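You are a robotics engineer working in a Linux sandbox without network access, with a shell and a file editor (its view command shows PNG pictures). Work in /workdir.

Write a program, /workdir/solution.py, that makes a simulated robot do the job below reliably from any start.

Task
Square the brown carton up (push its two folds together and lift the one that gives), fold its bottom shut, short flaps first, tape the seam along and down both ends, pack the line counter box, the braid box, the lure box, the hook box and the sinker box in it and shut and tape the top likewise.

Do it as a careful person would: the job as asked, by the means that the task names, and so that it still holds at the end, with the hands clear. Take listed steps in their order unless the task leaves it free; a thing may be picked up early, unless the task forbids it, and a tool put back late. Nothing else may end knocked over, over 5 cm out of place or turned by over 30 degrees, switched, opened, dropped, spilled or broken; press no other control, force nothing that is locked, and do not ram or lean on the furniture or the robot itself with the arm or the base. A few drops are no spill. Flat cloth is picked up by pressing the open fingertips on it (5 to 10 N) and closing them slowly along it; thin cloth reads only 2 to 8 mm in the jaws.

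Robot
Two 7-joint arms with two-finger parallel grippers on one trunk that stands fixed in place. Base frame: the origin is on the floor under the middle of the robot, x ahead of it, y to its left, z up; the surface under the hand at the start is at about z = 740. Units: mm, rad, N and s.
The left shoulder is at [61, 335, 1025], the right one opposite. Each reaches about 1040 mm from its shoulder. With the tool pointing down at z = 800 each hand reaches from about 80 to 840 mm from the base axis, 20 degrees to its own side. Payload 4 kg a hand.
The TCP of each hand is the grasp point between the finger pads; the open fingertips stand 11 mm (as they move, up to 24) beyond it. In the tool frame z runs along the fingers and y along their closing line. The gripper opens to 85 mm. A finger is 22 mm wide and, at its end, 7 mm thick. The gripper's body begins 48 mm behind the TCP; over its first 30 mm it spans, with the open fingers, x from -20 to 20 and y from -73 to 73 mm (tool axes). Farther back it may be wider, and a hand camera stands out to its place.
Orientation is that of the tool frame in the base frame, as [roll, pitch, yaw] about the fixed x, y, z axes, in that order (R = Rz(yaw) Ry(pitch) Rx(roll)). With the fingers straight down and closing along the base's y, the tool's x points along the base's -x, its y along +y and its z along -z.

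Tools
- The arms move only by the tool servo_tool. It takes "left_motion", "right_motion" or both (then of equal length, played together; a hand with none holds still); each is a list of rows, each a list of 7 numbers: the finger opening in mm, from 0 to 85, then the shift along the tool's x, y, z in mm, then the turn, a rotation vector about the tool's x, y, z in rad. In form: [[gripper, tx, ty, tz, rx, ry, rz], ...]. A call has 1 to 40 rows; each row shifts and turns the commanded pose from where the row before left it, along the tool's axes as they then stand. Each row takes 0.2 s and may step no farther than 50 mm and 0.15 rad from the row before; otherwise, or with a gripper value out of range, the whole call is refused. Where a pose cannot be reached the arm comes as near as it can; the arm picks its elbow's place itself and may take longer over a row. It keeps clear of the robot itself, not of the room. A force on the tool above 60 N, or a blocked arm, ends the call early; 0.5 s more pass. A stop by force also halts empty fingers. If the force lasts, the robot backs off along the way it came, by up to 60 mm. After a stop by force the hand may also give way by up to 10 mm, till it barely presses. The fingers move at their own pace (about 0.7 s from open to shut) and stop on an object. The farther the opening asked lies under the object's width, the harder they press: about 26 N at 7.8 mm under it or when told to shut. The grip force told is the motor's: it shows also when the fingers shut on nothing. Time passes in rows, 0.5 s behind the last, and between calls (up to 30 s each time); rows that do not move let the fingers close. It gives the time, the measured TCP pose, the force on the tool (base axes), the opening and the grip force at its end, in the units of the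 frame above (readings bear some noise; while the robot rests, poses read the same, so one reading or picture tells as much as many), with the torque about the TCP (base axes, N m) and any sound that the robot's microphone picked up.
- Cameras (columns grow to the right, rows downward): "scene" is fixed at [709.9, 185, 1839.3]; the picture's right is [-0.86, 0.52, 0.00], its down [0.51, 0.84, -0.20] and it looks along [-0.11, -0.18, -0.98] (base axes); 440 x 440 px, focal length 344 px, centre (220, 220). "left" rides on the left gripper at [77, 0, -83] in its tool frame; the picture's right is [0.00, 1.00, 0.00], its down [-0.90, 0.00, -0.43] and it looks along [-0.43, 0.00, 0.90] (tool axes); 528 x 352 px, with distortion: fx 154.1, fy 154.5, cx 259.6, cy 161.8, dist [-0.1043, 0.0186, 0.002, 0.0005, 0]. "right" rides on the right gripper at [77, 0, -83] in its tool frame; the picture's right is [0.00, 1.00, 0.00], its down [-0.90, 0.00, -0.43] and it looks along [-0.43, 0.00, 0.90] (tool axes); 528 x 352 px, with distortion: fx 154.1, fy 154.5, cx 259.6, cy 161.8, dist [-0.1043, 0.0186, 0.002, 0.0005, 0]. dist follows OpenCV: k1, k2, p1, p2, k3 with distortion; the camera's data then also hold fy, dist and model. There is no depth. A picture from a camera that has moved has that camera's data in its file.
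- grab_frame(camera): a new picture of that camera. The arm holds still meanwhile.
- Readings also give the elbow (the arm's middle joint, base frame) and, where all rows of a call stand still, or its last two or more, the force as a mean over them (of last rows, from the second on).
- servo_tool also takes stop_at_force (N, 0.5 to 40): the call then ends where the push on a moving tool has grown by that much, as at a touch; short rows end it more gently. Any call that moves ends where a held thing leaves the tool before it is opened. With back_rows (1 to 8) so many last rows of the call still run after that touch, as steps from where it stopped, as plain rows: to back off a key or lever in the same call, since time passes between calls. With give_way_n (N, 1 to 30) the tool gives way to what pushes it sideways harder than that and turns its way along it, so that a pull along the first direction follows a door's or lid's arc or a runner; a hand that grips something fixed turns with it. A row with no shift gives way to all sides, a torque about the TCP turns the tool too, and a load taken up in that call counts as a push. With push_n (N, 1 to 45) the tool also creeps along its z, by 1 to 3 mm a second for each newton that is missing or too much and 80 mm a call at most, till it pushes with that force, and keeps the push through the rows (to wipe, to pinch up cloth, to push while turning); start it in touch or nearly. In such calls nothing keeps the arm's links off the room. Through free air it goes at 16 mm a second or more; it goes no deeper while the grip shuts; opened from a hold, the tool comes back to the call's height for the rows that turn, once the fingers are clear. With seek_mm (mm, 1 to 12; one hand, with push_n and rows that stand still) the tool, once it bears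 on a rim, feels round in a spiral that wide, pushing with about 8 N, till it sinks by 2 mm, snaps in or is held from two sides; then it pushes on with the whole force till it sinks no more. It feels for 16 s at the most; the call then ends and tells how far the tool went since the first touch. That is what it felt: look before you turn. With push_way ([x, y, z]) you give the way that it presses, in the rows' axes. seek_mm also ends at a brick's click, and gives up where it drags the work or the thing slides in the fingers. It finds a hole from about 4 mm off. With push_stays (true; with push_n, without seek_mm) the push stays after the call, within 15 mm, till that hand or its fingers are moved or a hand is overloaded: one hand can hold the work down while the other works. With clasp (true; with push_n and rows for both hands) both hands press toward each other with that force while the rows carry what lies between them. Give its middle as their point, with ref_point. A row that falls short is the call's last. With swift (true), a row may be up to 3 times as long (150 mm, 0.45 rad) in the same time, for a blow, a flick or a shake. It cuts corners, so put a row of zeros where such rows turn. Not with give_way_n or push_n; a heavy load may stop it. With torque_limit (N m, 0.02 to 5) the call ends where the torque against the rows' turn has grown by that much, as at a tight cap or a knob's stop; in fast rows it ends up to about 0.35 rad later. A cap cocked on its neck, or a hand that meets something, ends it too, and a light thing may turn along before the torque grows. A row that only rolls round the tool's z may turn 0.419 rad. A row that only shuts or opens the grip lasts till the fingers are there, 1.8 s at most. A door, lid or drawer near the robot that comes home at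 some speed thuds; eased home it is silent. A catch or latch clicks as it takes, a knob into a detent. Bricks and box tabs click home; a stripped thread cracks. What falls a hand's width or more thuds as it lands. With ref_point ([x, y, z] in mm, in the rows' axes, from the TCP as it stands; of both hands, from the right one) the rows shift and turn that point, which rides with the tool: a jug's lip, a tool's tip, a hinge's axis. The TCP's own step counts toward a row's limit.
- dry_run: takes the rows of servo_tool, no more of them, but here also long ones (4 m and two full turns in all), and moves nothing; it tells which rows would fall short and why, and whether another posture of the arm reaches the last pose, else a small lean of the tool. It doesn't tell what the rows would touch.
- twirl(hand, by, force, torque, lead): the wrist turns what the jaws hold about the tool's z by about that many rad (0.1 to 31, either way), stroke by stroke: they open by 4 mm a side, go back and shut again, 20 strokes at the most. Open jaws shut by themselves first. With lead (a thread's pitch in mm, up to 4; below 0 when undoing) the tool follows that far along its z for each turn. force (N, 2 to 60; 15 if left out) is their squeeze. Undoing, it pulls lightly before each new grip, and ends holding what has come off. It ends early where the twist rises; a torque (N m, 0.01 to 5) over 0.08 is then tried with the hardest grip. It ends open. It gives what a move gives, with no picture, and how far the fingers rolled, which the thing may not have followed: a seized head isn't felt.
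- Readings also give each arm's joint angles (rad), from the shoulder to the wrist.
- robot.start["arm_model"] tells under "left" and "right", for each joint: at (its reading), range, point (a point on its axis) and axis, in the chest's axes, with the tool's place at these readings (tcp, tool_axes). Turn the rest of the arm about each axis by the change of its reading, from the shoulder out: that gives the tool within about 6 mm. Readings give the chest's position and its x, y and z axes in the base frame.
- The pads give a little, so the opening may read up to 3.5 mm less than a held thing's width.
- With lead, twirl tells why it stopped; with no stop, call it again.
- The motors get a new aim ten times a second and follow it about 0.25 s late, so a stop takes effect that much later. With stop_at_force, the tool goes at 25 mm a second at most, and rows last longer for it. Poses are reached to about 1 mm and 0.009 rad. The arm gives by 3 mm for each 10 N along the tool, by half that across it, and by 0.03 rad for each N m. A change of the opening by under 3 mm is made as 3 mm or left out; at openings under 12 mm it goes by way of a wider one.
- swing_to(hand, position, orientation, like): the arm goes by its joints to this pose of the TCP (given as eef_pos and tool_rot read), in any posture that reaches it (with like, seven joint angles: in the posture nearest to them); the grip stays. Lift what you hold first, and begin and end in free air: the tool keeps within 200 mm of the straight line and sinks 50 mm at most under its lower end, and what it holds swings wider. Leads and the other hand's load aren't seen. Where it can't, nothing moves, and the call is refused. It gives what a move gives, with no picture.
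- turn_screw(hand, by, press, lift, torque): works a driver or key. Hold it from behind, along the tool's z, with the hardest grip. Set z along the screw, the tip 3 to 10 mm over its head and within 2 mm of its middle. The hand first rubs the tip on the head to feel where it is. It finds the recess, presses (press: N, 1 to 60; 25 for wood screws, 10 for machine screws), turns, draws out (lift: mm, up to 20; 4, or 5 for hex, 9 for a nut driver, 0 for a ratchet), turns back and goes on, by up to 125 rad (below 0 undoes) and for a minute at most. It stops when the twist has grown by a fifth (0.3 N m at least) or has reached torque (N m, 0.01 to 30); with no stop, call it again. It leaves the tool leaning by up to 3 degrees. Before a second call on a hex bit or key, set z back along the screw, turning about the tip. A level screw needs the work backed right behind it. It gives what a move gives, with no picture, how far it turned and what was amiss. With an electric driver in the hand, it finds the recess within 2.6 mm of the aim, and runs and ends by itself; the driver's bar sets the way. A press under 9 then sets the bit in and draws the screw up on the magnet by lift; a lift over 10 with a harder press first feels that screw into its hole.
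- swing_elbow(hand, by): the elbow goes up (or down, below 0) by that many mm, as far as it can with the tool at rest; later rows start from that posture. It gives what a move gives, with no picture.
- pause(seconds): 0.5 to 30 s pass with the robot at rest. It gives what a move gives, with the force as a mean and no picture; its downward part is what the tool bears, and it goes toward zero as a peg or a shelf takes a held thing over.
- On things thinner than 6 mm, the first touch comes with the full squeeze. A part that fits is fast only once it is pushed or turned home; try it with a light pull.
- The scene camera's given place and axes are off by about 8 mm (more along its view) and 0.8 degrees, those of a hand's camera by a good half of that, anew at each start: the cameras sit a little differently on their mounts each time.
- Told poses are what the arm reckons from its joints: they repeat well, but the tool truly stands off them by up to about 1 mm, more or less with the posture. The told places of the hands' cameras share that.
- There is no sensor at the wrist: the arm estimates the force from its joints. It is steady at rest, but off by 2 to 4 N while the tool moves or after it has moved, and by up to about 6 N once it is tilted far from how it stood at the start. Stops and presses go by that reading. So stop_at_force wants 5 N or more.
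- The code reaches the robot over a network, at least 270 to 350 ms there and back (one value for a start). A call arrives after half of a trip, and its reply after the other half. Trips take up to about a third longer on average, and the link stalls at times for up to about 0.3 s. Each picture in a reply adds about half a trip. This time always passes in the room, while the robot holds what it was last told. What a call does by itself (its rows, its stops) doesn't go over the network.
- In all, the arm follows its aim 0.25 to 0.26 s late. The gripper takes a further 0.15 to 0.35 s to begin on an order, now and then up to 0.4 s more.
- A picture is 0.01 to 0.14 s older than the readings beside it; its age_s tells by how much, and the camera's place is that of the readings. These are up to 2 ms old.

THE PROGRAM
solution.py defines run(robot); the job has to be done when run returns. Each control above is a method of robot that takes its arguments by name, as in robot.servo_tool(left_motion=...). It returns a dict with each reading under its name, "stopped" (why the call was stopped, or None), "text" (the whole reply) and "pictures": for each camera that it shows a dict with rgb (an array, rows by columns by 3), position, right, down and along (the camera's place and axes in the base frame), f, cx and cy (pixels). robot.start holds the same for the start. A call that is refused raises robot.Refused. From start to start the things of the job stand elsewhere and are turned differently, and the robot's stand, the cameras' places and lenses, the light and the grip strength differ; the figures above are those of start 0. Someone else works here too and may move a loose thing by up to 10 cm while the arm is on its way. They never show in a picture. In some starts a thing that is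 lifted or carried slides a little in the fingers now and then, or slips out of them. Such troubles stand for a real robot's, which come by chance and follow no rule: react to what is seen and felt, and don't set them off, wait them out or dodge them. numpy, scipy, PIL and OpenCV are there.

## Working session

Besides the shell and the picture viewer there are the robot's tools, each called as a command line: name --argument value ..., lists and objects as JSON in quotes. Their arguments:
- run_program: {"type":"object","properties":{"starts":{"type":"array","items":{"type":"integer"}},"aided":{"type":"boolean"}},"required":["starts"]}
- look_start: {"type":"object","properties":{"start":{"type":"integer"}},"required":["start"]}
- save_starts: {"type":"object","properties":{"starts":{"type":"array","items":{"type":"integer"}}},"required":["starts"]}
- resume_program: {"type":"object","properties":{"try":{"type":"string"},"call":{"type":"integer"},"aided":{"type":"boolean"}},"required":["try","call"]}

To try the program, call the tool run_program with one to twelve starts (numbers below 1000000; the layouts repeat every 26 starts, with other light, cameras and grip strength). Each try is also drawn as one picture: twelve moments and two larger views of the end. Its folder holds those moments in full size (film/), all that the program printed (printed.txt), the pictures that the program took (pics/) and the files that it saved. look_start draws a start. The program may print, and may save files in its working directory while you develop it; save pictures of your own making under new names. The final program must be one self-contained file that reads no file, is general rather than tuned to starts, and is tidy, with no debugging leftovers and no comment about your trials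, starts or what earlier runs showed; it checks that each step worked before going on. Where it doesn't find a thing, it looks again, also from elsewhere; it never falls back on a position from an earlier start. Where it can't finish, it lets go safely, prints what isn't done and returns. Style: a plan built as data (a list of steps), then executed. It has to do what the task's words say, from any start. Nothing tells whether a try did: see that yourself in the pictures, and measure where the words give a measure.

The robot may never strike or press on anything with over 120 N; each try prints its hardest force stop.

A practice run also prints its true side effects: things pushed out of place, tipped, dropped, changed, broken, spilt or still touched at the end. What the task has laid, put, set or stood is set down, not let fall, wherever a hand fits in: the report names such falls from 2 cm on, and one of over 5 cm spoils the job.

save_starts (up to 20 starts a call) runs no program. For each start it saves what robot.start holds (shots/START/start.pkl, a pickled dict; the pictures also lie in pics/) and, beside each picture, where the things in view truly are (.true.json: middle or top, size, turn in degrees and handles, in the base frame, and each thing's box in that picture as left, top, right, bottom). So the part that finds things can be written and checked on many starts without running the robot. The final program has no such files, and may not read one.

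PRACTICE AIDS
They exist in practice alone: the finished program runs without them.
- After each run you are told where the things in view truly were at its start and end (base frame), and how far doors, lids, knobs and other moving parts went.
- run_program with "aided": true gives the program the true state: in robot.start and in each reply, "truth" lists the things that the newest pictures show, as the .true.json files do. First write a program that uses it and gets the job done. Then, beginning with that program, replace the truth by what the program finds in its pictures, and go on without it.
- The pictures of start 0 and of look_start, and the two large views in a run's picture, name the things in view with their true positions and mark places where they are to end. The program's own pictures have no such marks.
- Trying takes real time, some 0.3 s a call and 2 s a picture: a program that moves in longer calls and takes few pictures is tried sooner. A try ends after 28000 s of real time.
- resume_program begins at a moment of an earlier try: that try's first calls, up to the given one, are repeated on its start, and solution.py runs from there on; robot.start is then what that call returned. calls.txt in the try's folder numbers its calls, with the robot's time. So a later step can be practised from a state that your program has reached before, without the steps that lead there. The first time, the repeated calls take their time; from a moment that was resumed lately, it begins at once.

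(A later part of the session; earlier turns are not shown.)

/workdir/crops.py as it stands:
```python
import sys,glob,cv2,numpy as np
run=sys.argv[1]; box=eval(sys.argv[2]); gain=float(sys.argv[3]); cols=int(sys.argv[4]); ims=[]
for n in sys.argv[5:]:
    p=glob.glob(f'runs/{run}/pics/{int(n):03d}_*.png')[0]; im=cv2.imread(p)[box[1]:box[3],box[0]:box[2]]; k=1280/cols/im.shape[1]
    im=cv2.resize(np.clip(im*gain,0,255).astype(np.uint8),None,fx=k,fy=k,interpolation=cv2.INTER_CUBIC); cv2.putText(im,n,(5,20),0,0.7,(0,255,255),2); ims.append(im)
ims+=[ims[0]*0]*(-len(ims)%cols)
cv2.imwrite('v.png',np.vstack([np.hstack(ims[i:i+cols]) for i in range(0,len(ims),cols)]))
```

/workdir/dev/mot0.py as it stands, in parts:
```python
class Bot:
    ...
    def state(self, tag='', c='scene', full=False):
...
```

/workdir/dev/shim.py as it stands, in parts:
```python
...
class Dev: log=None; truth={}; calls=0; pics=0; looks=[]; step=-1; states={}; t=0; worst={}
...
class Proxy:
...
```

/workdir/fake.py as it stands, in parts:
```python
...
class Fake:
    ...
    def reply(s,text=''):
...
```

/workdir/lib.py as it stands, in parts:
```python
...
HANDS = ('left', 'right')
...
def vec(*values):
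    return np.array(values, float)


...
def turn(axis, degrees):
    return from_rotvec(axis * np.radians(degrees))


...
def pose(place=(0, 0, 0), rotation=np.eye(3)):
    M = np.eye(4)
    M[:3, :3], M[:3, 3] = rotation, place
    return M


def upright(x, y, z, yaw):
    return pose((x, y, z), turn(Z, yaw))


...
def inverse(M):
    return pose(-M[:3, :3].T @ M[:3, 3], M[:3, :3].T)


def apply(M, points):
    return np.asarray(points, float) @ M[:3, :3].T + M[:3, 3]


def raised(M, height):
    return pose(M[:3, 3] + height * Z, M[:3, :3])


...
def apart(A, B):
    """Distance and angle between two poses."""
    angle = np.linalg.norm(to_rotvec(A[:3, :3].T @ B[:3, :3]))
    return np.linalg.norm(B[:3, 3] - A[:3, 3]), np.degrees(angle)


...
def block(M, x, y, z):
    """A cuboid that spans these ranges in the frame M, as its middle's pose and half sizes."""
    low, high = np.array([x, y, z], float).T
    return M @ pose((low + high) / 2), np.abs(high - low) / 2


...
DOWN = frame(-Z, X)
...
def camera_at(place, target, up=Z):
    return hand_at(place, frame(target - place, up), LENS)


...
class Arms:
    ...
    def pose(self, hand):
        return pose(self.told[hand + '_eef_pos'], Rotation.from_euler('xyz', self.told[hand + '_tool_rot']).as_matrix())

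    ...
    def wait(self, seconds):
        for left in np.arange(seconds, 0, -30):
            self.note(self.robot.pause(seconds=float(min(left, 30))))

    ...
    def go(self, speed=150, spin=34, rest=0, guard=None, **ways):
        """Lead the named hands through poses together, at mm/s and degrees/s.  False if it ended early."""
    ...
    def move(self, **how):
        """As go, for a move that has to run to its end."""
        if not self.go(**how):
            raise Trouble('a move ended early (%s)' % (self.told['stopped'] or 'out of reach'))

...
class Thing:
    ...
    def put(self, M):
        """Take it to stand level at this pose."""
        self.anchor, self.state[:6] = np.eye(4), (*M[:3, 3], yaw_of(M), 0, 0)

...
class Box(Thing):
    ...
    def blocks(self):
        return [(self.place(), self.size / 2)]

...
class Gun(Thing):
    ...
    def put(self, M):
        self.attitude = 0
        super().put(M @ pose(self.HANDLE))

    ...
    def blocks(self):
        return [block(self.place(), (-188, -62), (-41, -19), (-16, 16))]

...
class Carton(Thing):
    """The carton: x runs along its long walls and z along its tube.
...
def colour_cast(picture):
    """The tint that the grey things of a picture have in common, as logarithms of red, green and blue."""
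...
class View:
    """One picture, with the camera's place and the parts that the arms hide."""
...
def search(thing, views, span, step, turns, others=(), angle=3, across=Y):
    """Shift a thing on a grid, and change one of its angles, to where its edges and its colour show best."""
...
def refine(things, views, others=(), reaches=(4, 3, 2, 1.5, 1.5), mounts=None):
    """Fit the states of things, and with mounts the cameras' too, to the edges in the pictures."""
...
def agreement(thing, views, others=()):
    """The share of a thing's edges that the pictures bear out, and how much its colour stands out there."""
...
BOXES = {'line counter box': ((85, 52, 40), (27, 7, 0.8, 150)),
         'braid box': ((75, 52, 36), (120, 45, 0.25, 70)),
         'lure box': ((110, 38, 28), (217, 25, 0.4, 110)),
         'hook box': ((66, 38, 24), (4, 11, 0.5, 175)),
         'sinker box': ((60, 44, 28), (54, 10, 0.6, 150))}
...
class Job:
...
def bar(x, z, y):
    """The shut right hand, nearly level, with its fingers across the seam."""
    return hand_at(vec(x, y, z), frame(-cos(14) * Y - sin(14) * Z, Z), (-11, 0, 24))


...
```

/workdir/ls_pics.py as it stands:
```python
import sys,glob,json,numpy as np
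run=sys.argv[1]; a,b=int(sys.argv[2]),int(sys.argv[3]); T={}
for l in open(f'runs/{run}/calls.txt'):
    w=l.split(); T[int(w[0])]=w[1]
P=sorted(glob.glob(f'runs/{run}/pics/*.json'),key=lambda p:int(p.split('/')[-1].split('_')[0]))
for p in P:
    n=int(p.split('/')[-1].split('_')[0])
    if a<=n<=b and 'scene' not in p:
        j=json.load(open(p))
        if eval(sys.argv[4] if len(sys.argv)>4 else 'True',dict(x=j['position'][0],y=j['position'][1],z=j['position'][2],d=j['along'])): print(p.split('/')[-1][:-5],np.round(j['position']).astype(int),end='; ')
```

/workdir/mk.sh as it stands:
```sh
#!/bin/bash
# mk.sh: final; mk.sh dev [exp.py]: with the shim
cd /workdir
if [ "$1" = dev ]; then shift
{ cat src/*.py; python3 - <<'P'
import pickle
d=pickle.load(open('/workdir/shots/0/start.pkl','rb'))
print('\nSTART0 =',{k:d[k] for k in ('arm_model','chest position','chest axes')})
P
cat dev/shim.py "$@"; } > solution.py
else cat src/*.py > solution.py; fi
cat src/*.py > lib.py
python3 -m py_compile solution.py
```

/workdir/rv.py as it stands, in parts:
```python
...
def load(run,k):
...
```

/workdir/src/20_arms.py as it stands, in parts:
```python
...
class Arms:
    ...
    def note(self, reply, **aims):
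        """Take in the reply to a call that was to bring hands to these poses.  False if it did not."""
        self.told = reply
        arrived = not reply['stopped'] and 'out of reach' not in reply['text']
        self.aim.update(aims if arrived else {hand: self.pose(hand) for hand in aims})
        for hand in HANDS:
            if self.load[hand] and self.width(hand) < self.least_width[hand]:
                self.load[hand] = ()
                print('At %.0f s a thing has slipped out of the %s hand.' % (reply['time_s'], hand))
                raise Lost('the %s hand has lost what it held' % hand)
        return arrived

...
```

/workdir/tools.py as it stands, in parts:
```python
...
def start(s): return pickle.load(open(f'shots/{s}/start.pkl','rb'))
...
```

```bash
cd /workdir && sed -n 276,325p src/20_arms.py; grep -n "def park" -A14 src/50_job.py; grep -n "def bring_both" -A22 src/50_job.py; grep -n "def let_go" -A14 src/50_job.py; cat > drift.py <<'E'
import sys,glob,json,numpy as np
from scipy.spatial.transform import Rotation as R
for d in sorted(glob.glob('runs/079_*')+glob.glob('runs/080_*')) if len(sys.argv)<2 else sorted(glob.glob(f'runs/{sys.argv[1]}_*')):
    out=[]
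    for p in sorted(glob.glob(d+'/pics/*right.json'),key=lambda p:int(p.split('/')[-1].split('_')[0])):
        j=json.load(open(p)); e=np.array(j['position'])-(360,-450,1130)
        if np.abs(e).max()<25:
            t=tuple(np.round(e).astype(int).tolist())
            if not out or np.abs(np.array(out[-1][1])-t).max()>1: out.append((p.split('/')[-1][:3],t))
    print(d[5:],*out)
E
python drift.py
```

```text
                                            distances(apply(M, shape), blocks).min() - 25))

    def aloft(self, hand, M, height):
        """A pose raised, and drawn towards the shoulder as far as it takes to stay within reach."""
        chain = self.chain[hand]
        toward = unit((chain.shoulder - M[:3, 3]) * (1, 1, 0))
        poses = [pose(height * Z + back * toward) @ M for back in range(0, 200, 10)]
        return next((M for M in poses if chain.spare_reach(M) > 10), poses[-1])

    def travel(self, hand, path, later=(), others=()):
        """Bring a hand through free air to the start of a path.

        The posture has to suit all of the path.  As far as can be, it also suits the later poses
        and leaves the other arm room for the poses named as others.
        """
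        other = OTHER[hand]
        taken = self.body(other)
        for _, q in self.postures(other, others)[:1] if others else ():
            taken += self.body(other, q) + self.body(other, self.chain[other].follow(others, q)[-1])
        near = distances(apply(path[0], hand_points(self.opening[hand])), self.obstacles()).min() < 70
        leads = [[self.aloft(hand, path[0], height)] for height in (90, 180)]
        for lift, margin in ((0, 25), (130, 25), (0, 10), (130, 10), (0, 2)):
            self.margin = margin
            if lift:
                self.glide(hand, [self.aloft(hand, self.aim[hand], lift)], -1)
            if self.glide(hand, path, -1 if self.load[hand] else 0.15, later, taken):
                return
            best = self.postures(hand, path, later, taken)
            if best and best[0][0] < 0.25 and self.glide(hand, path, best[0][0] - 0.05, later, taken):
                return
            for lead in (*leads, []) if near else ([], *leads):
                goals = self.postures(hand, lead + path, later, taken) if lead else best
                if self.swing(hand, lead + path, goals) and (not lead or self.glide(hand, path, -1)):
                    return
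            if self.glide(hand, path, -1):
                return
        raise NoWay('the %s arm finds no way to %s' % (hand, path[0][:3, 3].round()))

    def postures(self, hand, path, later=(), taken=()):
        """Marks and postures for a path and the later poses, or failing that for the path alone."""
        chain, now = self.chain[hand], self.joints(hand)
        return later and chain.postures([*path, *later], now, taken) or chain.postures(path, now, taken)

    def glide(self, hand, path, ease, later=(), taken=()):
        """Go to the start of a path in the present posture, if that is good for it."""
        chain, start, goal = self.chain[hand], self.aim[hand], path[0]
        top = max(start[2, 3], goal[2, 3])
        for extra in (None, 0, 50, 100, 170):
            via = [] if extra is None else [self.aloft(hand, M, top + extra - M[2, 3]) for M in (start, goal)]
            lead = chain.follow([start] + via + [goal], self.joints(hand))
61:    def park(self, hand):
62-        """A hand out of the other's way, with its camera still on the carton."""
63-        self.arms.travel(hand, [camera_at(vec(360, 40 + 490 * SIDE[hand], 1130), vec(600, 90, TABLE))])
64-
65-    def bring_both(self, paths):
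66-        """Bring both hands to the starts of their paths.  If the left arm bars the way, the right one goes first."""
67-        try:
68-            self.arms.travel('left', paths['left'], others=paths['right'])
69-            self.arms.travel('right', paths['right'])
70-        except NoWay:
71-            self.park('left')
72-            self.arms.travel('right', paths['right'], others=paths['left'])
73-            self.arms.travel('left', paths['left'])
74-
75-    def sight_carton(self, views, unknown):
65:    def bring_both(self, paths):
66-        """Bring both hands to the starts of their paths.  If the left arm bars the way, the right one goes first."""
67-        try:
68-            self.arms.travel('left', paths['left'], others=paths['right'])
69-            self.arms.travel('right', paths['right'])
70-        except NoWay:
71-            self.park('left')
72-            self.arms.travel('right', paths['right'], others=paths['left'])
73-            self.arms.travel('left', paths['left'])
74-
75-    def sight_carton(self, views, unknown):
76-        """Fit the carton to pictures; unknown gives the range of each angle that may have changed much."""
77-        carton, others = self.carton, self.things(self.carton, *self.packed)
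78-        carton.spread[4:] = [0, 0, 5 * (carton.angle > 5 or 6 in unknown)] + [0] * 8 if carton.lying else \
79-            [0.5, 0.5, 3] + [8] * 4 + [2 * (carton.state[11] < 45)] * 4
80-        first, before = carton.state.copy(), carton.middle()
81-        grids = [(18, 6, range(-6, 7, 3)), (120, 8, range(-32, 33, 4))]
82-        for attempt in range(5 if unknown else 3):
83-            carton.state = first.copy()
84-            if attempt < 2:
85-                search(carton, views, *grids[attempt], others)
86-            else:
87-                carton.state[list(unknown)] = [np.linspace(*ends, 7)[2 * attempt - 3] for ends in unknown.values()]
181:    def let_go(self, hand, opening, rests):
182-        """Open a hand.  What it held is taken to rest at the given pose."""
183-        self.held.pop(hand).put(rests)
184-        self.arms.load[hand] = ()
185-        self.arms.grip(**{hand: opening})
186-
187-    def under(self, hand, height):
188-        """Where the thing of a hand would come to lie if it dropped straight down."""
189-        M = self.arms.pose(hand) @ self.grasp[hand]
190-        return upright(*M[:2, 3], height, yaw_of(M))
191-
192-    def least_lean(self, hand, make, leans, spare=8):
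193-        """The first of these leans at which the poses made with it are all within reach."""
194-        room = [self.arms.chain[hand].spare_reach(*make(lean)) for lean in leans]
195-        return leans[int(np.argmax(np.minimum(room, spare)))]
079_start1041 ('314', (0, 0, 0))
079_start1043 ('222', (-1, 1, 0)) ('346', (-3, 1, 0))
079_start1045 ('315', (1, 0, -1))
079_start1047 ('330', (0, 1, 1)) ('380', (0, 0, -1))
079_start1049 ('285', (-1, 1, 0))
079_start1051 ('328', (1, 2, 0)) ('381', (1, 0, 1))
079_start1053 ('365', (-2, 0, -1)) ('415', (0, 0, 0))
079_start1055 ('326', (-1, 1, 1)) ('375', (-1, -1, 0))
079_start1057 ('329', (1, 0, 0)) ('558', (-1, -2, -1))
079_start1059 ('332', (0, 2, 0))
079_start1061 ('349', (-1, -1, -1)) ('528', (-1, 1, -2))
079_start1063 ('325', (-2, -1, -1))
080_start2080 ('326', (1, -1, 0))
080_start2082 ('327', (-1, 0, 0))
080_start2084 ('299', (2, 0, -3))
080_start2086 ('294', (0, 0, 0))
080_start2088 ('319', (0, 0, 0))
080_start2090 ('316', (1, 0, 0))
080_start2092 ('321', (0, 0, 1))
080_start2094 ('311', (-1, 1, 1))
080_start2096 ('330', (-1, 0, 0))
080_start2098 ('306', (0, -1, 0))
080_start2100 ('324', (-1, 0, 0))
080_start2102 ('316', (1, 0, 1)) ('563', (-4, 1, 1))
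```

```bash
cd /workdir && python - <<'E'
import json,glob,numpy as np
from scipy.spatial.transform import Rotation as R
import lib
want=lib.camera_at(lib.vec(360,-450,1130),lib.vec(600,90,lib.TABLE))
def ax(p): j=json.load(open(p)); return np.array([j['right'],j['down'],j['along']]).T, np.array(j['position'])
ref,_=ax('runs/080_start2086/pics/294_right.json')
for d in sorted(glob.glob('runs/079_*')+glob.glob('runs/080_*')):
    out=[]
    for p in sorted(glob.glob(d+'/pics/*right.json')):
        A,t=ax(p)
        if np.abs(t-(360,-450,1130)).max()<25:
            a=round(float(np.degrees(R.from_matrix(A@ref.T).magnitude())),1)
            if not out or abs(out[-1][1]-a)>0.15: out.append((p.split('/')[-1][:3],a))
    print(d[14:],*out)
E
python ls_pics.py 080_start2102 553 610; grep -n "guard=" src/*.py | cut -c1-170
```

```text
1041 ('314', 0.3)
1043 ('222', 0.2)
1045 ('315', 0.1)
1047 ('330', 0.2) ('380', 0.4)
1049 ('285', 0.3)
1051 ('328', 0.2) ('418', 0.5)
1053 ('365', 0.1)
1055 ('326', 0.2) ('375', 0.4)
1057 ('329', 0.1) ('558', 1.1)
1059 ('332', 0.2)
1061 ('349', 0.2)
1063 ('325', 0.2)
2080 ('326', 0.3)
2082 ('327', 0.4)
2084 ('299', 0.2)
2086 ('294', 0.0)
2088 ('319', 0.2)
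2090 ('316', 0.2)
2092 ('321', 0.1)
2094 ('311', 0.1)
2096 ('330', 0.3)
2098 ('306', 0.3)
2100 ('324', 0.3)
2102 ('316', 0.2) ('563', 0.9)
553_left [849 336 885]; 562_left [ 789  414 1196]; 563_right [ 356 -449 1131]; 567_left [686 472 930]; 571_left [710 382 872]; 582_right [ 517 -189 1201]; 592_left [ 531  112 1136]; 598_left [ 785  417 1034]; 604_left [794 406 951]; 608_left [ 504  387 1121]; 609_right [ 356 -449 1132]; src/20_arms.py:217:    def go(self, speed=150, spin=34, rest=0, guard=None, **ways):
src/60_square.py:193:                arms.go(left=raised(W, 2) @ LEG_PINCH, speed=25, rest=2, guard=12)
src/70_shut.py:231:    if arms.go(left=grasp, speed=60, rest=1, guard=guard):
src/70_shut.py:268:    arms.go(left=raised(rest, -1), speed=25, rest=1, guard=12)
src/70_shut.py:316:    arms.move(**{hand: path[1]}, speed=25, rest=1, guard=15)
src/70_shut.py:323:    arms.move(**{giver: backed(arms.aim[giver], 90 if giver == 'right' else 150)}, speed=25, guard=15)
src/80_pack.py:96:    if arms.go(**{hand: [raised(taken, 60), taken]}, speed=25, rest=1, guard=12):
src/80_pack.py:122:        arms.go(**{hand: raised(spot @ grasp, 1)}, speed=25, rest=1, guard=12)
src/80_pack.py:138:        arms.go(**{hand: planned}, speed=25, rest=1, guard=12)
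src/80_pack.py:196:        if arms.go(**{hand: way[3:]}, speed=25, guard=12):
src/90_plan.py:38:                arms.go(**{hand: raised(arms.aim[hand], TABLE - arms.aim[hand][2, 3])}, speed=25, guard=8)
src/90_plan.py:43:            arms.go(**{hand: backed(arms.aim[hand], 80)}, speed=25, guard=15)
```

```bash
cd /workdir && cat > dev/roof3.py <<'E'
STATE=1
def run(robot):
    Dev.log=open('log.txt','w'); job=Job(Proxy(robot)); Dev.job=job; arms=job.arms; r=job.robot
    W=upright(633.5,90.6,792,93.2); arms.opening.update(right=0,left=0)
    def show(tag): print(tag,'tip',apply(inverse(W)@arms.pose('right'),vec(-11,0,24)),'off',np.array(apart(arms.pose('right'),arms.aim['right'])),arms.told['stopped'])
    show('start'); up=arms.aim['right'].copy()
    arms.move(right=W@bar(39,44,-27),speed=40,rest=1); show('pressed')
    arms.move(right=up,speed=60,rest=2); show('up, no stop')
    arms.move(right=W@bar(39,44,-27),speed=40,rest=1); show('pressed')
    L=pose((700,330,1000),turn(Z,-60)@DOWN); L=min((pose((700,330,1000),turn(Z,a)@DOWN) for a in range(0,360,15)),key=lambda M:apart(M,arms.aim['left'])[1])
    arms.move(left=[L,raised(L,-215)]); show('left near')
    print(arms.go(left=raised(L,-250),speed=25,guard=8)); show('after guard stop')
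    arms.wait(1); show('later')
    arms.move(right=up,speed=60,rest=2); show('up, after stop')
E
./mk.sh dev dev/roof3.py
```

```text
(no output)
```

resume_program --try "080_start2102" --call 580 --aided true

```text
start 2102: the program ran to its end; ended at 1329 s after 7 calls; force stops 0; side effects: none; picture: runs/084_start2102/film.png
truly, at the start (base frame, mm): line counter box middle [597.0, -157.0, 760.0], turned 7.0 degrees; brown carton inside top [687.0, 236.0, 818.0], turned -152.0 degrees; braid box middle [462.0, -132.0, 758.0], turned -17.0 degrees; lure box middle [442.0, -25.0, 754.0], turned -134.0 degrees; hook box middle [391.0, 9.0, 752.0], turned -125.0 degrees; sinker box middle [375.0, 111.0, 754.0], turned 88.0 degrees; brown carton back bottom flap middle [534.0, 205.0, 751.0], turned to 0.0 degrees (shut 90.0, open 0.0); brown carton right bottom flap middle [505.0, 185.0, 744.0], turned to -0.0 degrees (shut 90.0, open 0.0); brown carton front bottom flap middle [667.0, 275.0, 742.0], turned to 0.0 degrees (shut 90.0, open 0.0); brown carton left bottom flap middle [699.0, 288.0, 748.0], turned to 0.0 degrees (shut 90.0, open 0.0); brown carton back wall middle [576.0, 126.0, 751.0], turned to 178.0 degrees (shut 90.0, open 0.0); brown carton right wall middle [545.0, 110.0, 744.0], turned to 2.0 degrees (shut 90.0, open 0.0); brown carton left wall middle [739.0, 213.0, 748.0], turned to 2.0 degrees (shut 90.0, open 0.0); brown carton back top flap middle [618.0, 48.0, 751.0], turned to 0.0 degrees (shut 90.0, open 0.0); brown carton front top flap middle [750.0, 118.0, 742.0], turned to 0.0 degrees (shut 90.0, open 0.0); brown carton left top flap middle [779.0, 138.0, 748.0], turned to 0.0 degrees (shut 90.0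, open 0.0)
truly, at the end (base frame, mm): brown carton middle [710.0, 98.0, 792.0], turned -87.0 degrees; line counter box middle [685.0, 45.0, 767.0], turned 93.0 degrees; braid box middle [680.0, 143.0, 765.0], turned -87.0 degrees; hook box middle [608.0, 150.0, 759.0], turned -87.0 degrees; sinker box middle [610.0, 90.0, 787.0], turned 94.0 degrees; brown carton front top flap middle [680.0, 96.0, 866.0], turned to 53.0 degrees (shut 90.0, open 0.0); brown carton back top flap middle [587.0, 85.0, 866.0], turned to 52.7 degrees (shut 90.0, open 0.0); brown carton left top flap middle [631.0, 164.0, 840.0], turned to 88.7 degrees (shut 90.0, open 0.0); brown carton left wall middle [627.0, 202.0, 792.0], turned to 87.6 degrees (shut 90.0, open 0.0); brown carton right top flap middle [636.0, 17.0, 840.0], turned to 88.7 degrees (shut 90.0, open 0.0); brown carton back wall middle [557.0, 83.0, 792.0], turned to 92.4 degrees (shut 90.0, open 0.0); brown carton right wall middle [639.0, -21.0, 792.0], turned to 87.6 degrees (shut 90.0, open 0.0); red tape gun middle [909.0, 290.0, 769.0], turned -52.0 degrees; clip-on line counter middle [1037.0, 388.0, 768.0], turned -135.0 degrees; counter rail middle [1021.0, 461.0, 752.0], turned -135.0 degrees; axle collar middle [1056.0, 298.0, 759.0], turned -45.0 degrees
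truly, parts that move: brown carton back bottom flap turns from 90 (shut) to 0 (open) degrees: 0 at the start, 0 to 0 on the way, 0 at the end; brown carton right bottom flap turns from 90 (shut) to 0 (open) degrees: -0 at the start, -0 to -0 on the way, -0 at the end; brown carton front bottom flap turns from 90 (shut) to 0 (open) degrees: 0 at the start, 0 to 0 on the way, 0 at the end; brown carton left bottom flap turns from 90 (shut) to 0 (open) degrees: 0 at the start, 0 to 0 on the way, 0 at the end; brown carton back wall turns from 90 (shut) to 0 (open) degrees: 178 at the start, 92.4 to 178 on the way, 92.4 at the end; brown carton right wall turns from 90 (shut) to 0 (open) degrees: 2 at the start, 2 to 87.6 on the way, 87.6 at the end; brown carton left wall turns from 90 (shut) to 0 (open) degrees: 2 at the start, 2 to 87.6 on the way, 87.6 at the end; brown carton back top flap turns from 90 (shut) to 0 (open) degrees: 0 at the start, 0 to 84.6 on the way, 52.7 at the end
start tip [ 38.8 -26.3 131. ] off [ 0.  0.] None
pressed tip [ 38.4 -29.   52.1] off [ 8.2  0.6] None
up, no stop tip [ 38.4 -26.  131.3] off [ 0.6  0.3] None
pressed tip [ 38.5 -29.5  52.2] off [ 8.3  0.7] None
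left near tip [ 38.5 -29.4  52.2] off [ 8.2  0.9] None
False
after guard stop tip [ 38.6 -29.8  56.1] off [ 12.    1.2] stopped in row 7 (left hand): the force on the tool changed by as much as was asked; the commanded pose now lies on the row's line, as far along as the tool got
later tip [ 38.6 -29.8  56.1] off [ 12.    1.2] None
up, after stop tip [ 38.  -27.6 138.6] off [ 7.4  0.8] None
```

```bash
cd /workdir && python - <<'E'
p='src/20_arms.py'; s=open(p).read()
old='''        """Take in the reply to a call that was to bring hands to these poses.  False if it did not."""
        self.told = reply
'''
new='''        """Take in the reply to a call that was to bring hands to these poses.  False if it did not.

        A stop makes the robot hold each hand where it then stands, an idle one too.
        """
        if reply['stopped']:
            self.aim.update({hand: self.pose(hand) for hand in HANDS if hand not in aims})
        self.told = reply
'''
assert s.count(old)==1
open(p,'w').write(s.replace(old,new))
E
grep -n "def agreement" -A32 src/40_sight.py; grep -n "class View" -A50 src/40_sight.py; grep -n "def take(" -A12 src/50_job.py; grep -n "def look_in" -A22 src/80_pack.py; grep -n "^def pack" -A16 src/80_pack.py; grep -n "def paint" -B2 -A16 src/30_things.py; python crops.py 080_start2102 "(160,60,370,250)" 2.5 2 413 417 422 491
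```

```text
228:def agreement(thing, views, others=()):
229-    """The share of a thing's edges that the pictures bear out, and how much its colour stands out there."""
230-    segments, edges, colours = wires(thing), [np.zeros(6)], ([np.zeros(2)], [np.zeros(2)])
231-    for view in views:
232-        spots = view.edge_spots(thing, others)
233-        offsets, clear = view.nearest_edges(view.pixels(along(segments, *spots)), view.normals(segments, *spots), 2.5)
234-        edges.append(clear * np.exp(-offsets ** 2))
235-        colour = view.painted(thing.paint, thing.label)
236-        for values, spots in zip(colours, view.colour_spots(thing, others)):
237-            values.append(sample(colour, view.pixels(spots)))
238-    return np.concatenate(edges).mean(), np.concatenate(colours[0]).mean() - np.concatenate(colours[1]).mean()
239-
240-
241-def patches(thing, views, others=()):
242-    """Places on the table at which the pictures show most of a thing's colour, the likeliest first."""
243-    x, y = np.mgrid[150:1250:6.0, -550:750:6.0]
244-    points = np.dstack([x, y, np.full_like(x, thing.state[2] + 8)])
245-    shown = [view.shows(points, others) & (np.hypot(x, y) < thing.farthest) for view in views]
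246-    colour = sum(sample(view.painted(thing.paint), view.pixels(points)) * mask for view, mask in zip(views, shown))
247-    colour = colour / (sum(shown) + 0.5)
248-    heat = blur(colour, thing.breadth / 6) - blur(colour, thing.breadth / 2)
249-    heat *= distances(points.reshape(-1, 3) * (1, 1, 0) + TABLE * Z, others).reshape(x.shape) > 15
250-    peaks = (heat == cv2.dilate(heat, np.ones((9, 9)))) & (heat > max(0.01, 0.15 * heat.max()))
251-    return points[peaks][np.argsort(-heat[peaks])][:6, :2]
252-
253-
254-def find(thing, views, others=()):
255-    """Look for a thing all over the table; gives the agreement at the best place."""
256-    first = thing.state.copy()
257-    best = (0, 0), first
258-    for patch in patches(thing, views, others):
259-        thing.state = np.r_[patch, first[2], 0, first[4:]]
260-        search(thing, views, 56, 8, thing.turns, others)
50:class View:
51-    """One picture, with the camera's place and the parts that the arms hide."""
52-
53-    def __init__(self, camera, picture, cast, mounts, arms):
54-        self.camera, self.mounts = camera, mounts
55-        self.told = pose(picture['position'], frame(vec(*picture['along']), vec(*picture['right'])))
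56-        self.focus = vec(picture['f'], picture.get('fy', picture['f']))
57-        self.centre = vec(picture['cx'], picture['cy']) - 0.5
58-        self.warp = vec(*picture.get('dist', (0,) * 5))
59-        self.rgb = blur(picture['rgb'], 0.6)
60-        red, green, blue = logs = (np.log(blur(self.rgb, 0.6) + 10) - cast).transpose(2, 0, 1)
61-        self.hue = np.degrees(np.arctan2(3 ** 0.5 * (green - blue), 2 * red - green - blue))
62-        self.vivid, self.warmth = np.ptp(logs, axis=0), red - blue
63-        tones = self.rgb @ np.float32([[0.33, 1.2, 0], [0.34, -1.2, 1.2], [0.33, 0, -1.2]])
64-        light = blur(tones[..., 0], 2)[..., None] + 25
65-        self.slopes = [cv2.Sobel(tones, -1, *way, scale=1 / 8) / light for way in ((1, 0), (0, 1))]
66-        rows, columns = np.mgrid[:len(red):4, :len(red[0]):4]
67-        depth = first_hit(self.place()[:3, 3], self.rays(np.dstack([columns, rows]) + 1.5).reshape(-1, 3), arms)
68-        depth = cv2.erode(np.minimum(depth, 9999).reshape(rows.shape).astype(np.float32), np.ones((3, 3)))
69-        self.free = np.pad(depth.repeat(4, 0).repeat(4, 1)[4:len(red) - 4, 4:len(red[0]) - 4], 4)
70-        self.ridges = None
71-
72-    def place(self):
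73-        mount = self.mounts[self.camera]
74-        return self.told @ pose(mount[:3], from_rotvec(np.radians(mount[3:])))
75-
76-    def bend(self, flat):
77-        k1, k2, p1, p2, k3 = self.warp
78-        x, y = flat[..., 0], flat[..., 1]
79-        r = x * x + y * y
80-        gain = 1 + r * (k1 + r * (k2 + r * k3)) + 2 * (p1 * y + p2 * x)
81-        return np.stack([x * gain + p2 * r, y * gain + p1 * r], axis=-1)
82-
83-    def pixels(self, points):
84-        seen = apply(inverse(self.place()), points)
85-        flat = np.clip(seen[..., :2] / np.maximum(seen[..., 2:], 1), -4, 4)
86-        return self.centre + self.focus * self.bend(flat)
87-
88-    def rays(self, pixels):
89-        flat = bent = (pixels - self.centre) / self.focus
90-        for _ in range(12):
91-            flat = flat + 0.7 * np.clip(bent - self.bend(flat), -0.3, 0.3)
92-        ways = np.concatenate([flat, np.ones_like(flat[..., :1])], axis=-1)
93-        return ways / np.linalg.norm(ways, axis=-1, keepdims=True) @ self.place()[:3, :3].T
94-
95-    def shows(self, points, blocks=()):
96-        """Which points are in the picture and hidden neither by an arm nor by blocks."""
97-        eye = self.place()[:3, 3]
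98-        ways = points - eye
99-        before_arms = sample(self.free, self.pixels(points), cv2.INTER_NEAREST) > np.linalg.norm(ways, axis=-1)
100-        slim = [(M, half - 0.7) for M, half in blocks]
47:    def take(self, *cameras, gain=1):
48-        """New views; a gain brightens them, for things in the shade."""
49-        arms = self.arms.body('left') + self.arms.body('right')
50-        pictures = {camera: self.robot.grab_frame(camera=camera)['pictures'][camera] for camera in cameras or MOUNT_SPREAD}
51-        return [View(camera, dict(picture, rgb=picture['rgb'] * float(gain)), self.casts[camera], self.mounts, arms)
52-                for camera, picture in pictures.items()]
53-
54-    def stand_by(self, target, nearer=0, hands=HANDS):
55-        """Hands to where their cameras look at a place from either side."""
56-        for hand in hands:
57-            eyes = [target + (-130 - nearer - k, (300 - nearer) * SIDE[hand], 330 + k / 3) for k in range(0, 250, 60)]
58-            with contextlib.suppress(NoWay):
59-                self.arms.travel(hand, [self.arms.roomy(hand, [camera_at(eye, target) for eye in eyes])])
204:def look_in(job, box):
205-    """Look for a box in the carton from straight above: where it was put, else anywhere and lying anyhow."""
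206-    arms, W = job.arms, job.carton.middle()
207-    eyes = {hand: W @ camera_at(vec(-20 * SIDE[hand], 0, 300), vec(0, 0, -40), -SIDE[hand] * X) for hand in HANDS}
208-    hand = max(HANDS, key=lambda hand: arms.chain[hand].spare_reach(eyes[hand]))
209-    job.park(OTHER[hand])
210-    arms.opening[hand] = 85
211-    arms.travel(hand, [eyes[hand]])
212-    if not box.fallen and see_inside(job, box, hand):
213-        return True
214-    box.fallen = True
215-    return see_inside(job, box, hand)
216-
217-
218-def fell_in(job, box, hand):
219-    """After a box has slipped out of a hand: whether it has fallen into the carton."""
220-    job.let_go(hand, box.size[1] + 7, job.under(hand, TABLE + box.size[2] / 2))
221-    box.fallen = True
222-    job.arms.go(**{hand: over_the_flaps(job.arms.aim[hand])}, speed=100)
223-    job.see_carton(hands=HANDS)
224-    return not job.sight(box, job.take()) and look_in(job, box)
225-
226-
65:def packing_way(job, box, ways):
66-    """The best of these ways in for which a hand can take the box, or None: hand, the box's turn, grasp and goal."""
67-    chains, whole = job.arms.chain, []
68-    for (mark, grasp, goal), turned in itertools.product(ways, (0, 180)):
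69-        taken = box.place() @ upright(0, 0, 0, turned) @ grasp
70-        free = room_to_take(job, box, taken)
71-        path = [raised(taken, 90), taken, raised(taken, 90), over_the_flaps(goal @ grasp), goal @ grasp]
72-        for hand in HANDS:
73-            reach = chains[hand].spare_reach(*path)
74-            if free > -6 and reach > 0:
75-                whole.append((mark + 2 * min(free, 8) + min(reach, 30) / 3, path, (hand, turned, grasp, goal)))
76-    whole.sort(key=lambda way: -way[0])
77-    possible = []
78-    for _, path, way in whole[:20]:
79-        chain = chains[way[0]]
80-        for _, q in chain.postures(path, job.arms.joints(way[0])):
81-            possible.append((chain.joint_room(chain.follow(path, q)), way))
--
227:def pack(job, name, slot):
228-    """Pack a box in its slot, or if that is not free in another one."""
229-    box, handed_over = job.boxes[name], False
230-    slots = [(slot[0] + shift, slot[1]) for shift in (0, 6, -6, 12, -12)] + SPARE_SLOTS
231-    for _ in range(3 * TRIES):
232-        if box in job.packed:
233-            return sweep(job, box) if slot[1] < 0 else None
234-        job.see_carton()
235-        job.see(box, HANDS)
236-        free = list(itertools.islice(filter(None, (ways_in(job, box, *slot) for slot in slots)), None if handed_over else 2))
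237-        if not free:
238-            for other in job.packed:
239-                other.fallen = True
240-                look_in(job, other)
241-            raise Trouble('no place in the carton is free')
242-        way = next(filter(None, (packing_way(job, box, ways) for ways in free)), None)
243-        try:
```

View /workdir/v.png

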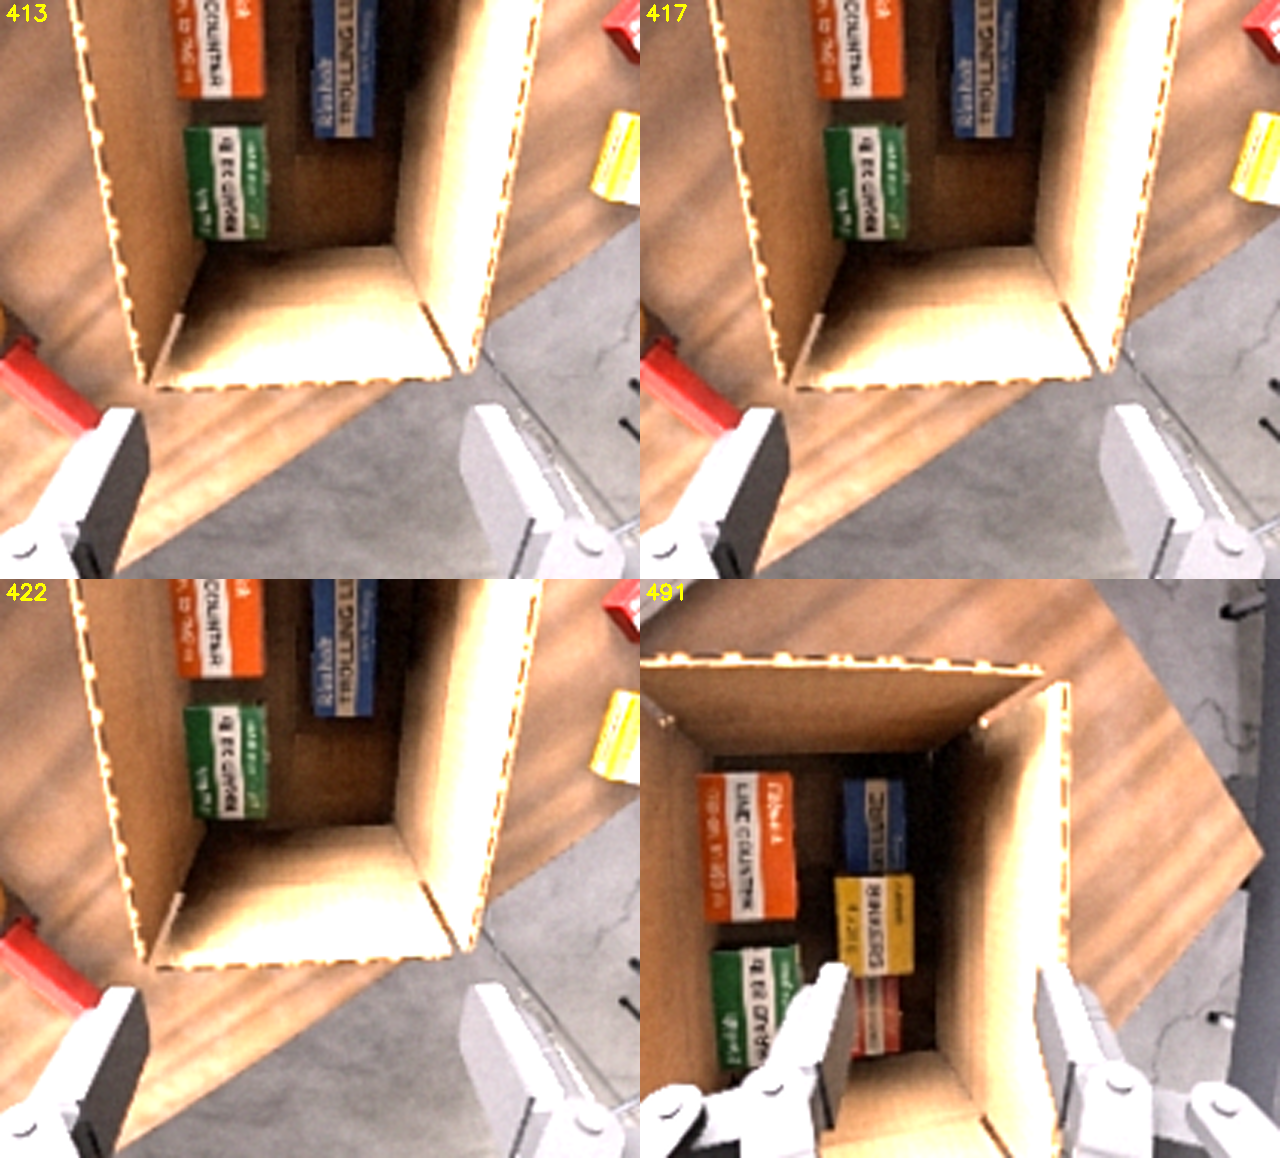

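```bash
cd /workdir && grep -n "def painted" -A14 src/40_sight.py; grep -n "def colour_cast" -A10 src/40_sight.py; grep -n "lure box" -B4 -A4 src/30_things.py; sed -n 1,46p src/50_job.py; grep -n "^class Box" -A40 src/30_things.py; ls runs/080_start2102/pics | head -8; cat runs/080_start2102/pics/417_left.json
```

```text
103:    def painted(self, paint, label=0.0):
104-        """How well each pixel fits a colour, from 0 to 1; white counts as much as label says."""
105-        hue, spread, vivid, bright = paint
106-        off = (self.hue - hue + 180) % 360 - 180
107-        fits = np.clip(1.6 - np.abs(off) / spread, 0, 1) * np.clip(5 * self.vivid / vivid - 4, 0, 1)
108-        fits *= np.clip(3 * self.rgb.max(axis=2) / bright - 2, 0, 1)
109-        return np.maximum(fits, label * np.clip((self.rgb.min(axis=2) - 125) / 40, 0, 1)).astype(np.float32)
110-
111-    def ridge_maps(self):
112-        """For eight directions, how much more an edge shows near each pixel than around it."""
113-        if self.ridges is None:
114-            steep = [np.linalg.norm(cos(a) * self.slopes[0] + sin(a) * self.slopes[1], axis=-1)
115-                     for a in np.arange(8) * 22.5]
116-            clear = [np.maximum(steep[k] - steep[k - 4], 0) for k in range(8)]
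117-            clear = [value / (value + 0.05) for value in clear]
35:def colour_cast(picture):
36-    """The tint that the grey things of a picture have in common, as logarithms of red, green and blue."""
37-    logs = np.log(blur(picture['rgb'], 1.5) + 10).reshape(-1, 3)[::7]
38-    logs = logs[(logs.max(axis=1) < np.log(250)) & (logs.min(axis=1) > np.log(35))]
39-    tints, cast = logs - logs.mean(axis=1, keepdims=True), np.zeros(3)
40-    for reach in (0.15, 0.12, 0.1, 0.08, 0.06, 0.06):
41-        cast = np.average(tints, axis=0, weights=np.exp(-((tints - cast) ** 2).sum(axis=1) / reach ** 2))
42-    return cast
43-
44-
45-def wires(thing):


# ---------------------------------------------------------------- what is known while the job goes on

BOXES = {'line counter box': ((85, 52, 40), (27, 7, 0.8, 150)),
         'braid box': ((75, 52, 36), (120, 45, 0.25, 70)),
         'lure box': ((110, 38, 28), (217, 25, 0.4, 110)),
         'hook box': ((66, 38, 24), (4, 11, 0.5, 175)),
         'sinker box': ((60, 44, 28), (54, 10, 0.6, 150))}
ON_LEGS, ON_BOTTOM = TABLE + 126, TABLE + 52      # height of the carton's middle
TABLE_TOP = block(np.eye(4), (150, 1500), (-900, 900), (0, TABLE))
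OVERHEAD = block(np.eye(4), (-500, 1500), (-900, 900), (1560, 2500))
TRIES = 3


class Job:
    def __init__(self, robot):
        self.robot = robot
        self.mounts = {camera: np.zeros(6) for camera in MOUNT_SPREAD}
        self.casts = {camera: colour_cast(robot.start['pictures'][camera]) for camera in MOUNT_SPREAD}
        self.carton, self.gun = Carton(), Gun()
        self.boxes = {name: Box(name, *looks) for name, looks in BOXES.items()}
        self.packed, self.held = [], {}
        self.grasp, self.first_glimpse = {}, {}      # a grasp is a held thing's pose in the tool frame
        self.edge = self.leaflet = self.box_places = self.gun_home = self.gun_rest = None
        self.arms = Arms(robot, self.obstacles)

    def things(self, *but):
        """Blocks of the things that are in no hand."""
        return [part for thing in (self.carton, self.gun, *self.boxes.values())
                if thing not in but and thing not in self.held.values() for part in thing.bulk()]

    def obstacles(self):
        if self.gun_home is None:
            return [(raised(TABLE_TOP[0], 150), TABLE_TOP[1]), OVERHEAD]
        return self.room() + self.things()

    def room(self):
        """The table, the overhead camera's space, the sloping leaflet, the wall and the clutter beyond the gun."""
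        return [TABLE_TOP, OVERHEAD, block(self.leaflet @ pose(rotation=turn(X, 36)), (0, 700), (0, 300), (-200, 0)),
                block(self.leaflet, (-900, 1200), (260, 500), (0, 1200)),
                block(self.gun_home, (-200, 600), (100, 700), (-30, 60))]

    def contents(self, *but):
        return [part for box in self.packed if box not in but for part in box.blocks()]

43:class Box(Thing):
44-    label, farthest, attitudes = 0.7, 830, 3
45-
46-    def __init__(self, name, measures, paint):
47-        super().__init__(name, (0,) * 6, (20, 20, 0, 20, 0, 0))
48-        self.measures, self.paint = vec(*measures), paint
49-        self.lie(0, TABLE)
50-
51-    def lie(self, attitude, base):
52-        """Take it to lie flat, on its side or on its end."""
53-        self.attitude, self.size = attitude, self.measures[[[0, 1, 2], [0, 2, 1], [1, 2, 0]][attitude]]
54-        self.state[2] = base + self.size[2] / 2
55-
56-    def blocks(self):
57-        return [(self.place(), self.size / 2)]
58-
59-    def lines(self):
60-        band = np.array([[(end, side, 1) for end in (-1, 1)] for side in (-0.36, 0.36)]) * self.size / 2
61-        return apply(self.place(), band) if self.attitude == 0 else super().lines()
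62-
63-
64-class Gun(Thing):
65-    """The tape gun: x runs from the handle to the nose, z along the roll's axle, and the origin is in the roll's middle.
66-
67-    It belongs on its side, with z up.  Its state gives the place of the handle's middle.
68-    """
69-    paint, breadth, turns, attitudes = (4, 10, 0.6, 165), 24, range(0, 360, 6), 5
70-    ROLLER, HANDLE, HEIGHT = vec(105, -59.5, 0), vec(-125, -30, 0), TABLE + 29
71-    PLATE = np.array([(x, y, -29) for x, y in ((-75, -45), (-75, 10), (35, 10), (117, -60), (107, -70), (50, -57), (-75, -45))])
72-    TAPE = np.array([(41, 35, 24), (114, -52, 24), (114, -67, 24), (114, -67, -24)])
73-    LIES = [(0, 0, 29), (90, 6, 18), (180, 4, 21), (270, 22, 35), (270, -48.5, 168)]      # rolled by, nose raised by, height
74-
75-    def __init__(self):
76-        super().__init__('tape gun', (0, 0, self.HEIGHT, 0, 0, 0), (20, 20, 0, 20, 0, 0))
77-
78-    def lie(self, attitude, base):
79-        self.attitude, self.state[2] = attitude, base + self.LIES[attitude][2]
80-
81-    def place(self):
82-        rolled, nose, _ = self.LIES[self.attitude]
83-        return super().place() @ pose(rotation=turn(Y, -nose) @ turn(X, rolled)) @ pose(-self.HANDLE)
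000_left.json
000_left.png
000_right.json
000_right.png
000_scene.json
000_scene.png
006_scene.json
006_scene.png
{"position": [637.0, 69.0, 1091.9], "right": [-0.9984, -0.054, 0.0164], "down": [-0.0396, 0.8761, 0.4806], "along": [-0.0404, 0.4792, -0.8768], "f": 154.1, "cx": 259.6, "cy": 161.8, "fy": 154.5, "dist": [-0.1043, 0.0186, 0.002, 0.0005, 0], "model": "radial", "age_s": 0.079}
```

save_starts --starts '[2102,2082,2090,1055,1057,1061,2096]'

```text
shots/2102: start.pkl, pics/000_scene.true.json, pics/000_right.true.json, pics/000_left.true.json
shots/2082: start.pkl, pics/000_scene.true.json, pics/000_right.true.json, pics/000_left.true.json
shots/2090: start.pkl, pics/000_scene.true.json, pics/000_right.true.json, pics/000_left.true.json
shots/1055: start.pkl, pics/000_scene.true.json, pics/000_right.true.json, pics/000_left.true.json
shots/1057: start.pkl, pics/000_scene.true.json, pics/000_right.true.json, pics/000_left.true.json
shots/1061: start.pkl, pics/000_scene.true.json, pics/000_right.true.json, pics/000_left.true.json
shots/2096: start.pkl, pics/000_scene.true.json, pics/000_right.true.json, pics/000_left.true.json
```

```bash
cd /workdir && ./mk.sh && cat > t_dark.py <<'E'
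import sys,glob,json,pickle
from PIL import Image
from lib import *
def load(p):
    j=json.load(open(p)); j['rgb']=np.array(Image.open(p[:-5]+'.png').convert('RGB')); return j
st=pickle.load(open('shots/2102/start.pkl','rb')); cast=colour_cast(st['pictures']['left']); mounts={'left':np.zeros(6)}
c=Carton(); c.lying=False; c.put(upright(633.5,90.6,792,93.2)); c.state[6]=92; c.state[7:11]=0; c.state[11:]=90
true={'line counter box':(685,45,767,93),'braid box':(680,143,765,93),'lure box':(607,55,761,95),'hook box':(608,150,759,93),'sinker box':(610,90,787,94)}
for n in (380,405,417,491):
    p=load(f'runs/080_start2102/pics/{n}_left.json')
    for name,t in true.items():
        out=[]
        for gain in (2.5,4,6):
            v=[View('left',dict(p,rgb=p['rgb']*float(gain)),cast,mounts,[block(np.eye(4),(0,1),(0,1),(0,1))])]
            b=Box(name,*BOXES[name]); b.state[:4]=t
            search(b,v,21,3,range(-12,13,4),c.blocks()); refine([b],v,c.blocks()); e,k=agreement(b,v,c.blocks())
            out.append('%.2f %.2f %s (%2.0f mm)'%(e,k,'Y' if e+k>0.55 and e>0.3 and k>0.1 else '-',np.linalg.norm(b.state[:2]-t[:2])))
        print(n,name[:5],*out,sep=' | ')
E
python t_dark.py
```

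```text
380 | line  | 0.72 0.72 Y ( 5 mm) | 0.72 0.65 Y ( 5 mm) | 0.72 0.38 Y ( 5 mm)
380 | braid | 0.72 0.13 Y ( 4 mm) | 0.72 0.26 Y ( 4 mm) | 0.73 0.34 Y ( 4 mm)
380 | lure  | 0.39 0.00 - (24 mm) | 0.42 0.00 - (24 mm) | 0.35 0.00 - (17 mm)
380 | hook  | 0.31 0.00 - (24 mm) | 0.34 -0.03 - (24 mm) | 0.34 -0.20 - (24 mm)
380 | sinke | 0.38 0.00 - (12 mm) | 0.39 0.00 - (12 mm) | 0.41 -0.02 - (12 mm)
405 | line  | 0.71 0.56 Y ( 4 mm) | 0.71 0.66 Y ( 4 mm) | 0.71 0.34 Y ( 4 mm)
405 | braid | 0.36 0.17 - (13 mm) | 0.37 0.20 Y (13 mm) | 0.33 0.19 - (13 mm)
405 | lure  | 0.68 -0.02 - ( 3 mm) | 0.69 0.19 Y ( 3 mm) | 0.70 0.32 Y ( 3 mm)
405 | hook  | 0.25 0.28 - (22 mm) | 0.26 0.24 - (23 mm) | 0.37 0.30 Y (16 mm)
405 | sinke | 0.39 0.04 - (23 mm) | 0.40 0.06 - (23 mm) | 0.40 0.12 - (15 mm)
417 | line  | 0.66 0.58 Y ( 5 mm) | 0.66 0.75 Y ( 5 mm) | 0.66 0.55 Y ( 5 mm)
417 | braid | 0.68 0.21 Y ( 4 mm) | 0.67 0.35 Y ( 4 mm) | 0.67 0.38 Y ( 4 mm)
417 | lure  | 0.75 0.03 - ( 4 mm) | 0.75 0.22 Y ( 4 mm) | 0.75 0.34 Y ( 4 mm)
417 | hook  | 0.30 0.00 - (23 mm) | 0.48 0.06 - (18 mm) | 0.50 0.13 Y (18 mm)
417 | sinke | 0.37 0.00 - (10 mm) | 0.54 0.06 - (12 mm) | 0.56 0.11 Y (12 mm)
491 | line  | 0.66 0.50 Y ( 4 mm) | 0.66 0.75 Y ( 4 mm) | 0.66 0.59 Y ( 4 mm)
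491 | braid | 0.60 0.09 - ( 5 mm) | 0.61 0.13 Y ( 5 mm) | 0.61 0.11 Y ( 5 mm)
491 | lure  | 0.50 -0.08 - ( 4 mm) | 0.50 -0.01 - ( 4 mm) | 0.50 0.07 - ( 3 mm)
491 | hook  | 0.33 0.18 - ( 3 mm) | 0.39 0.32 Y ( 2 mm) | 0.42 0.29 Y (10 mm)
491 | sinke | 0.66 0.10 Y ( 2 mm) | 0.64 0.22 Y ( 2 mm) | 0.65 0.36 Y ( 2 mm)
```

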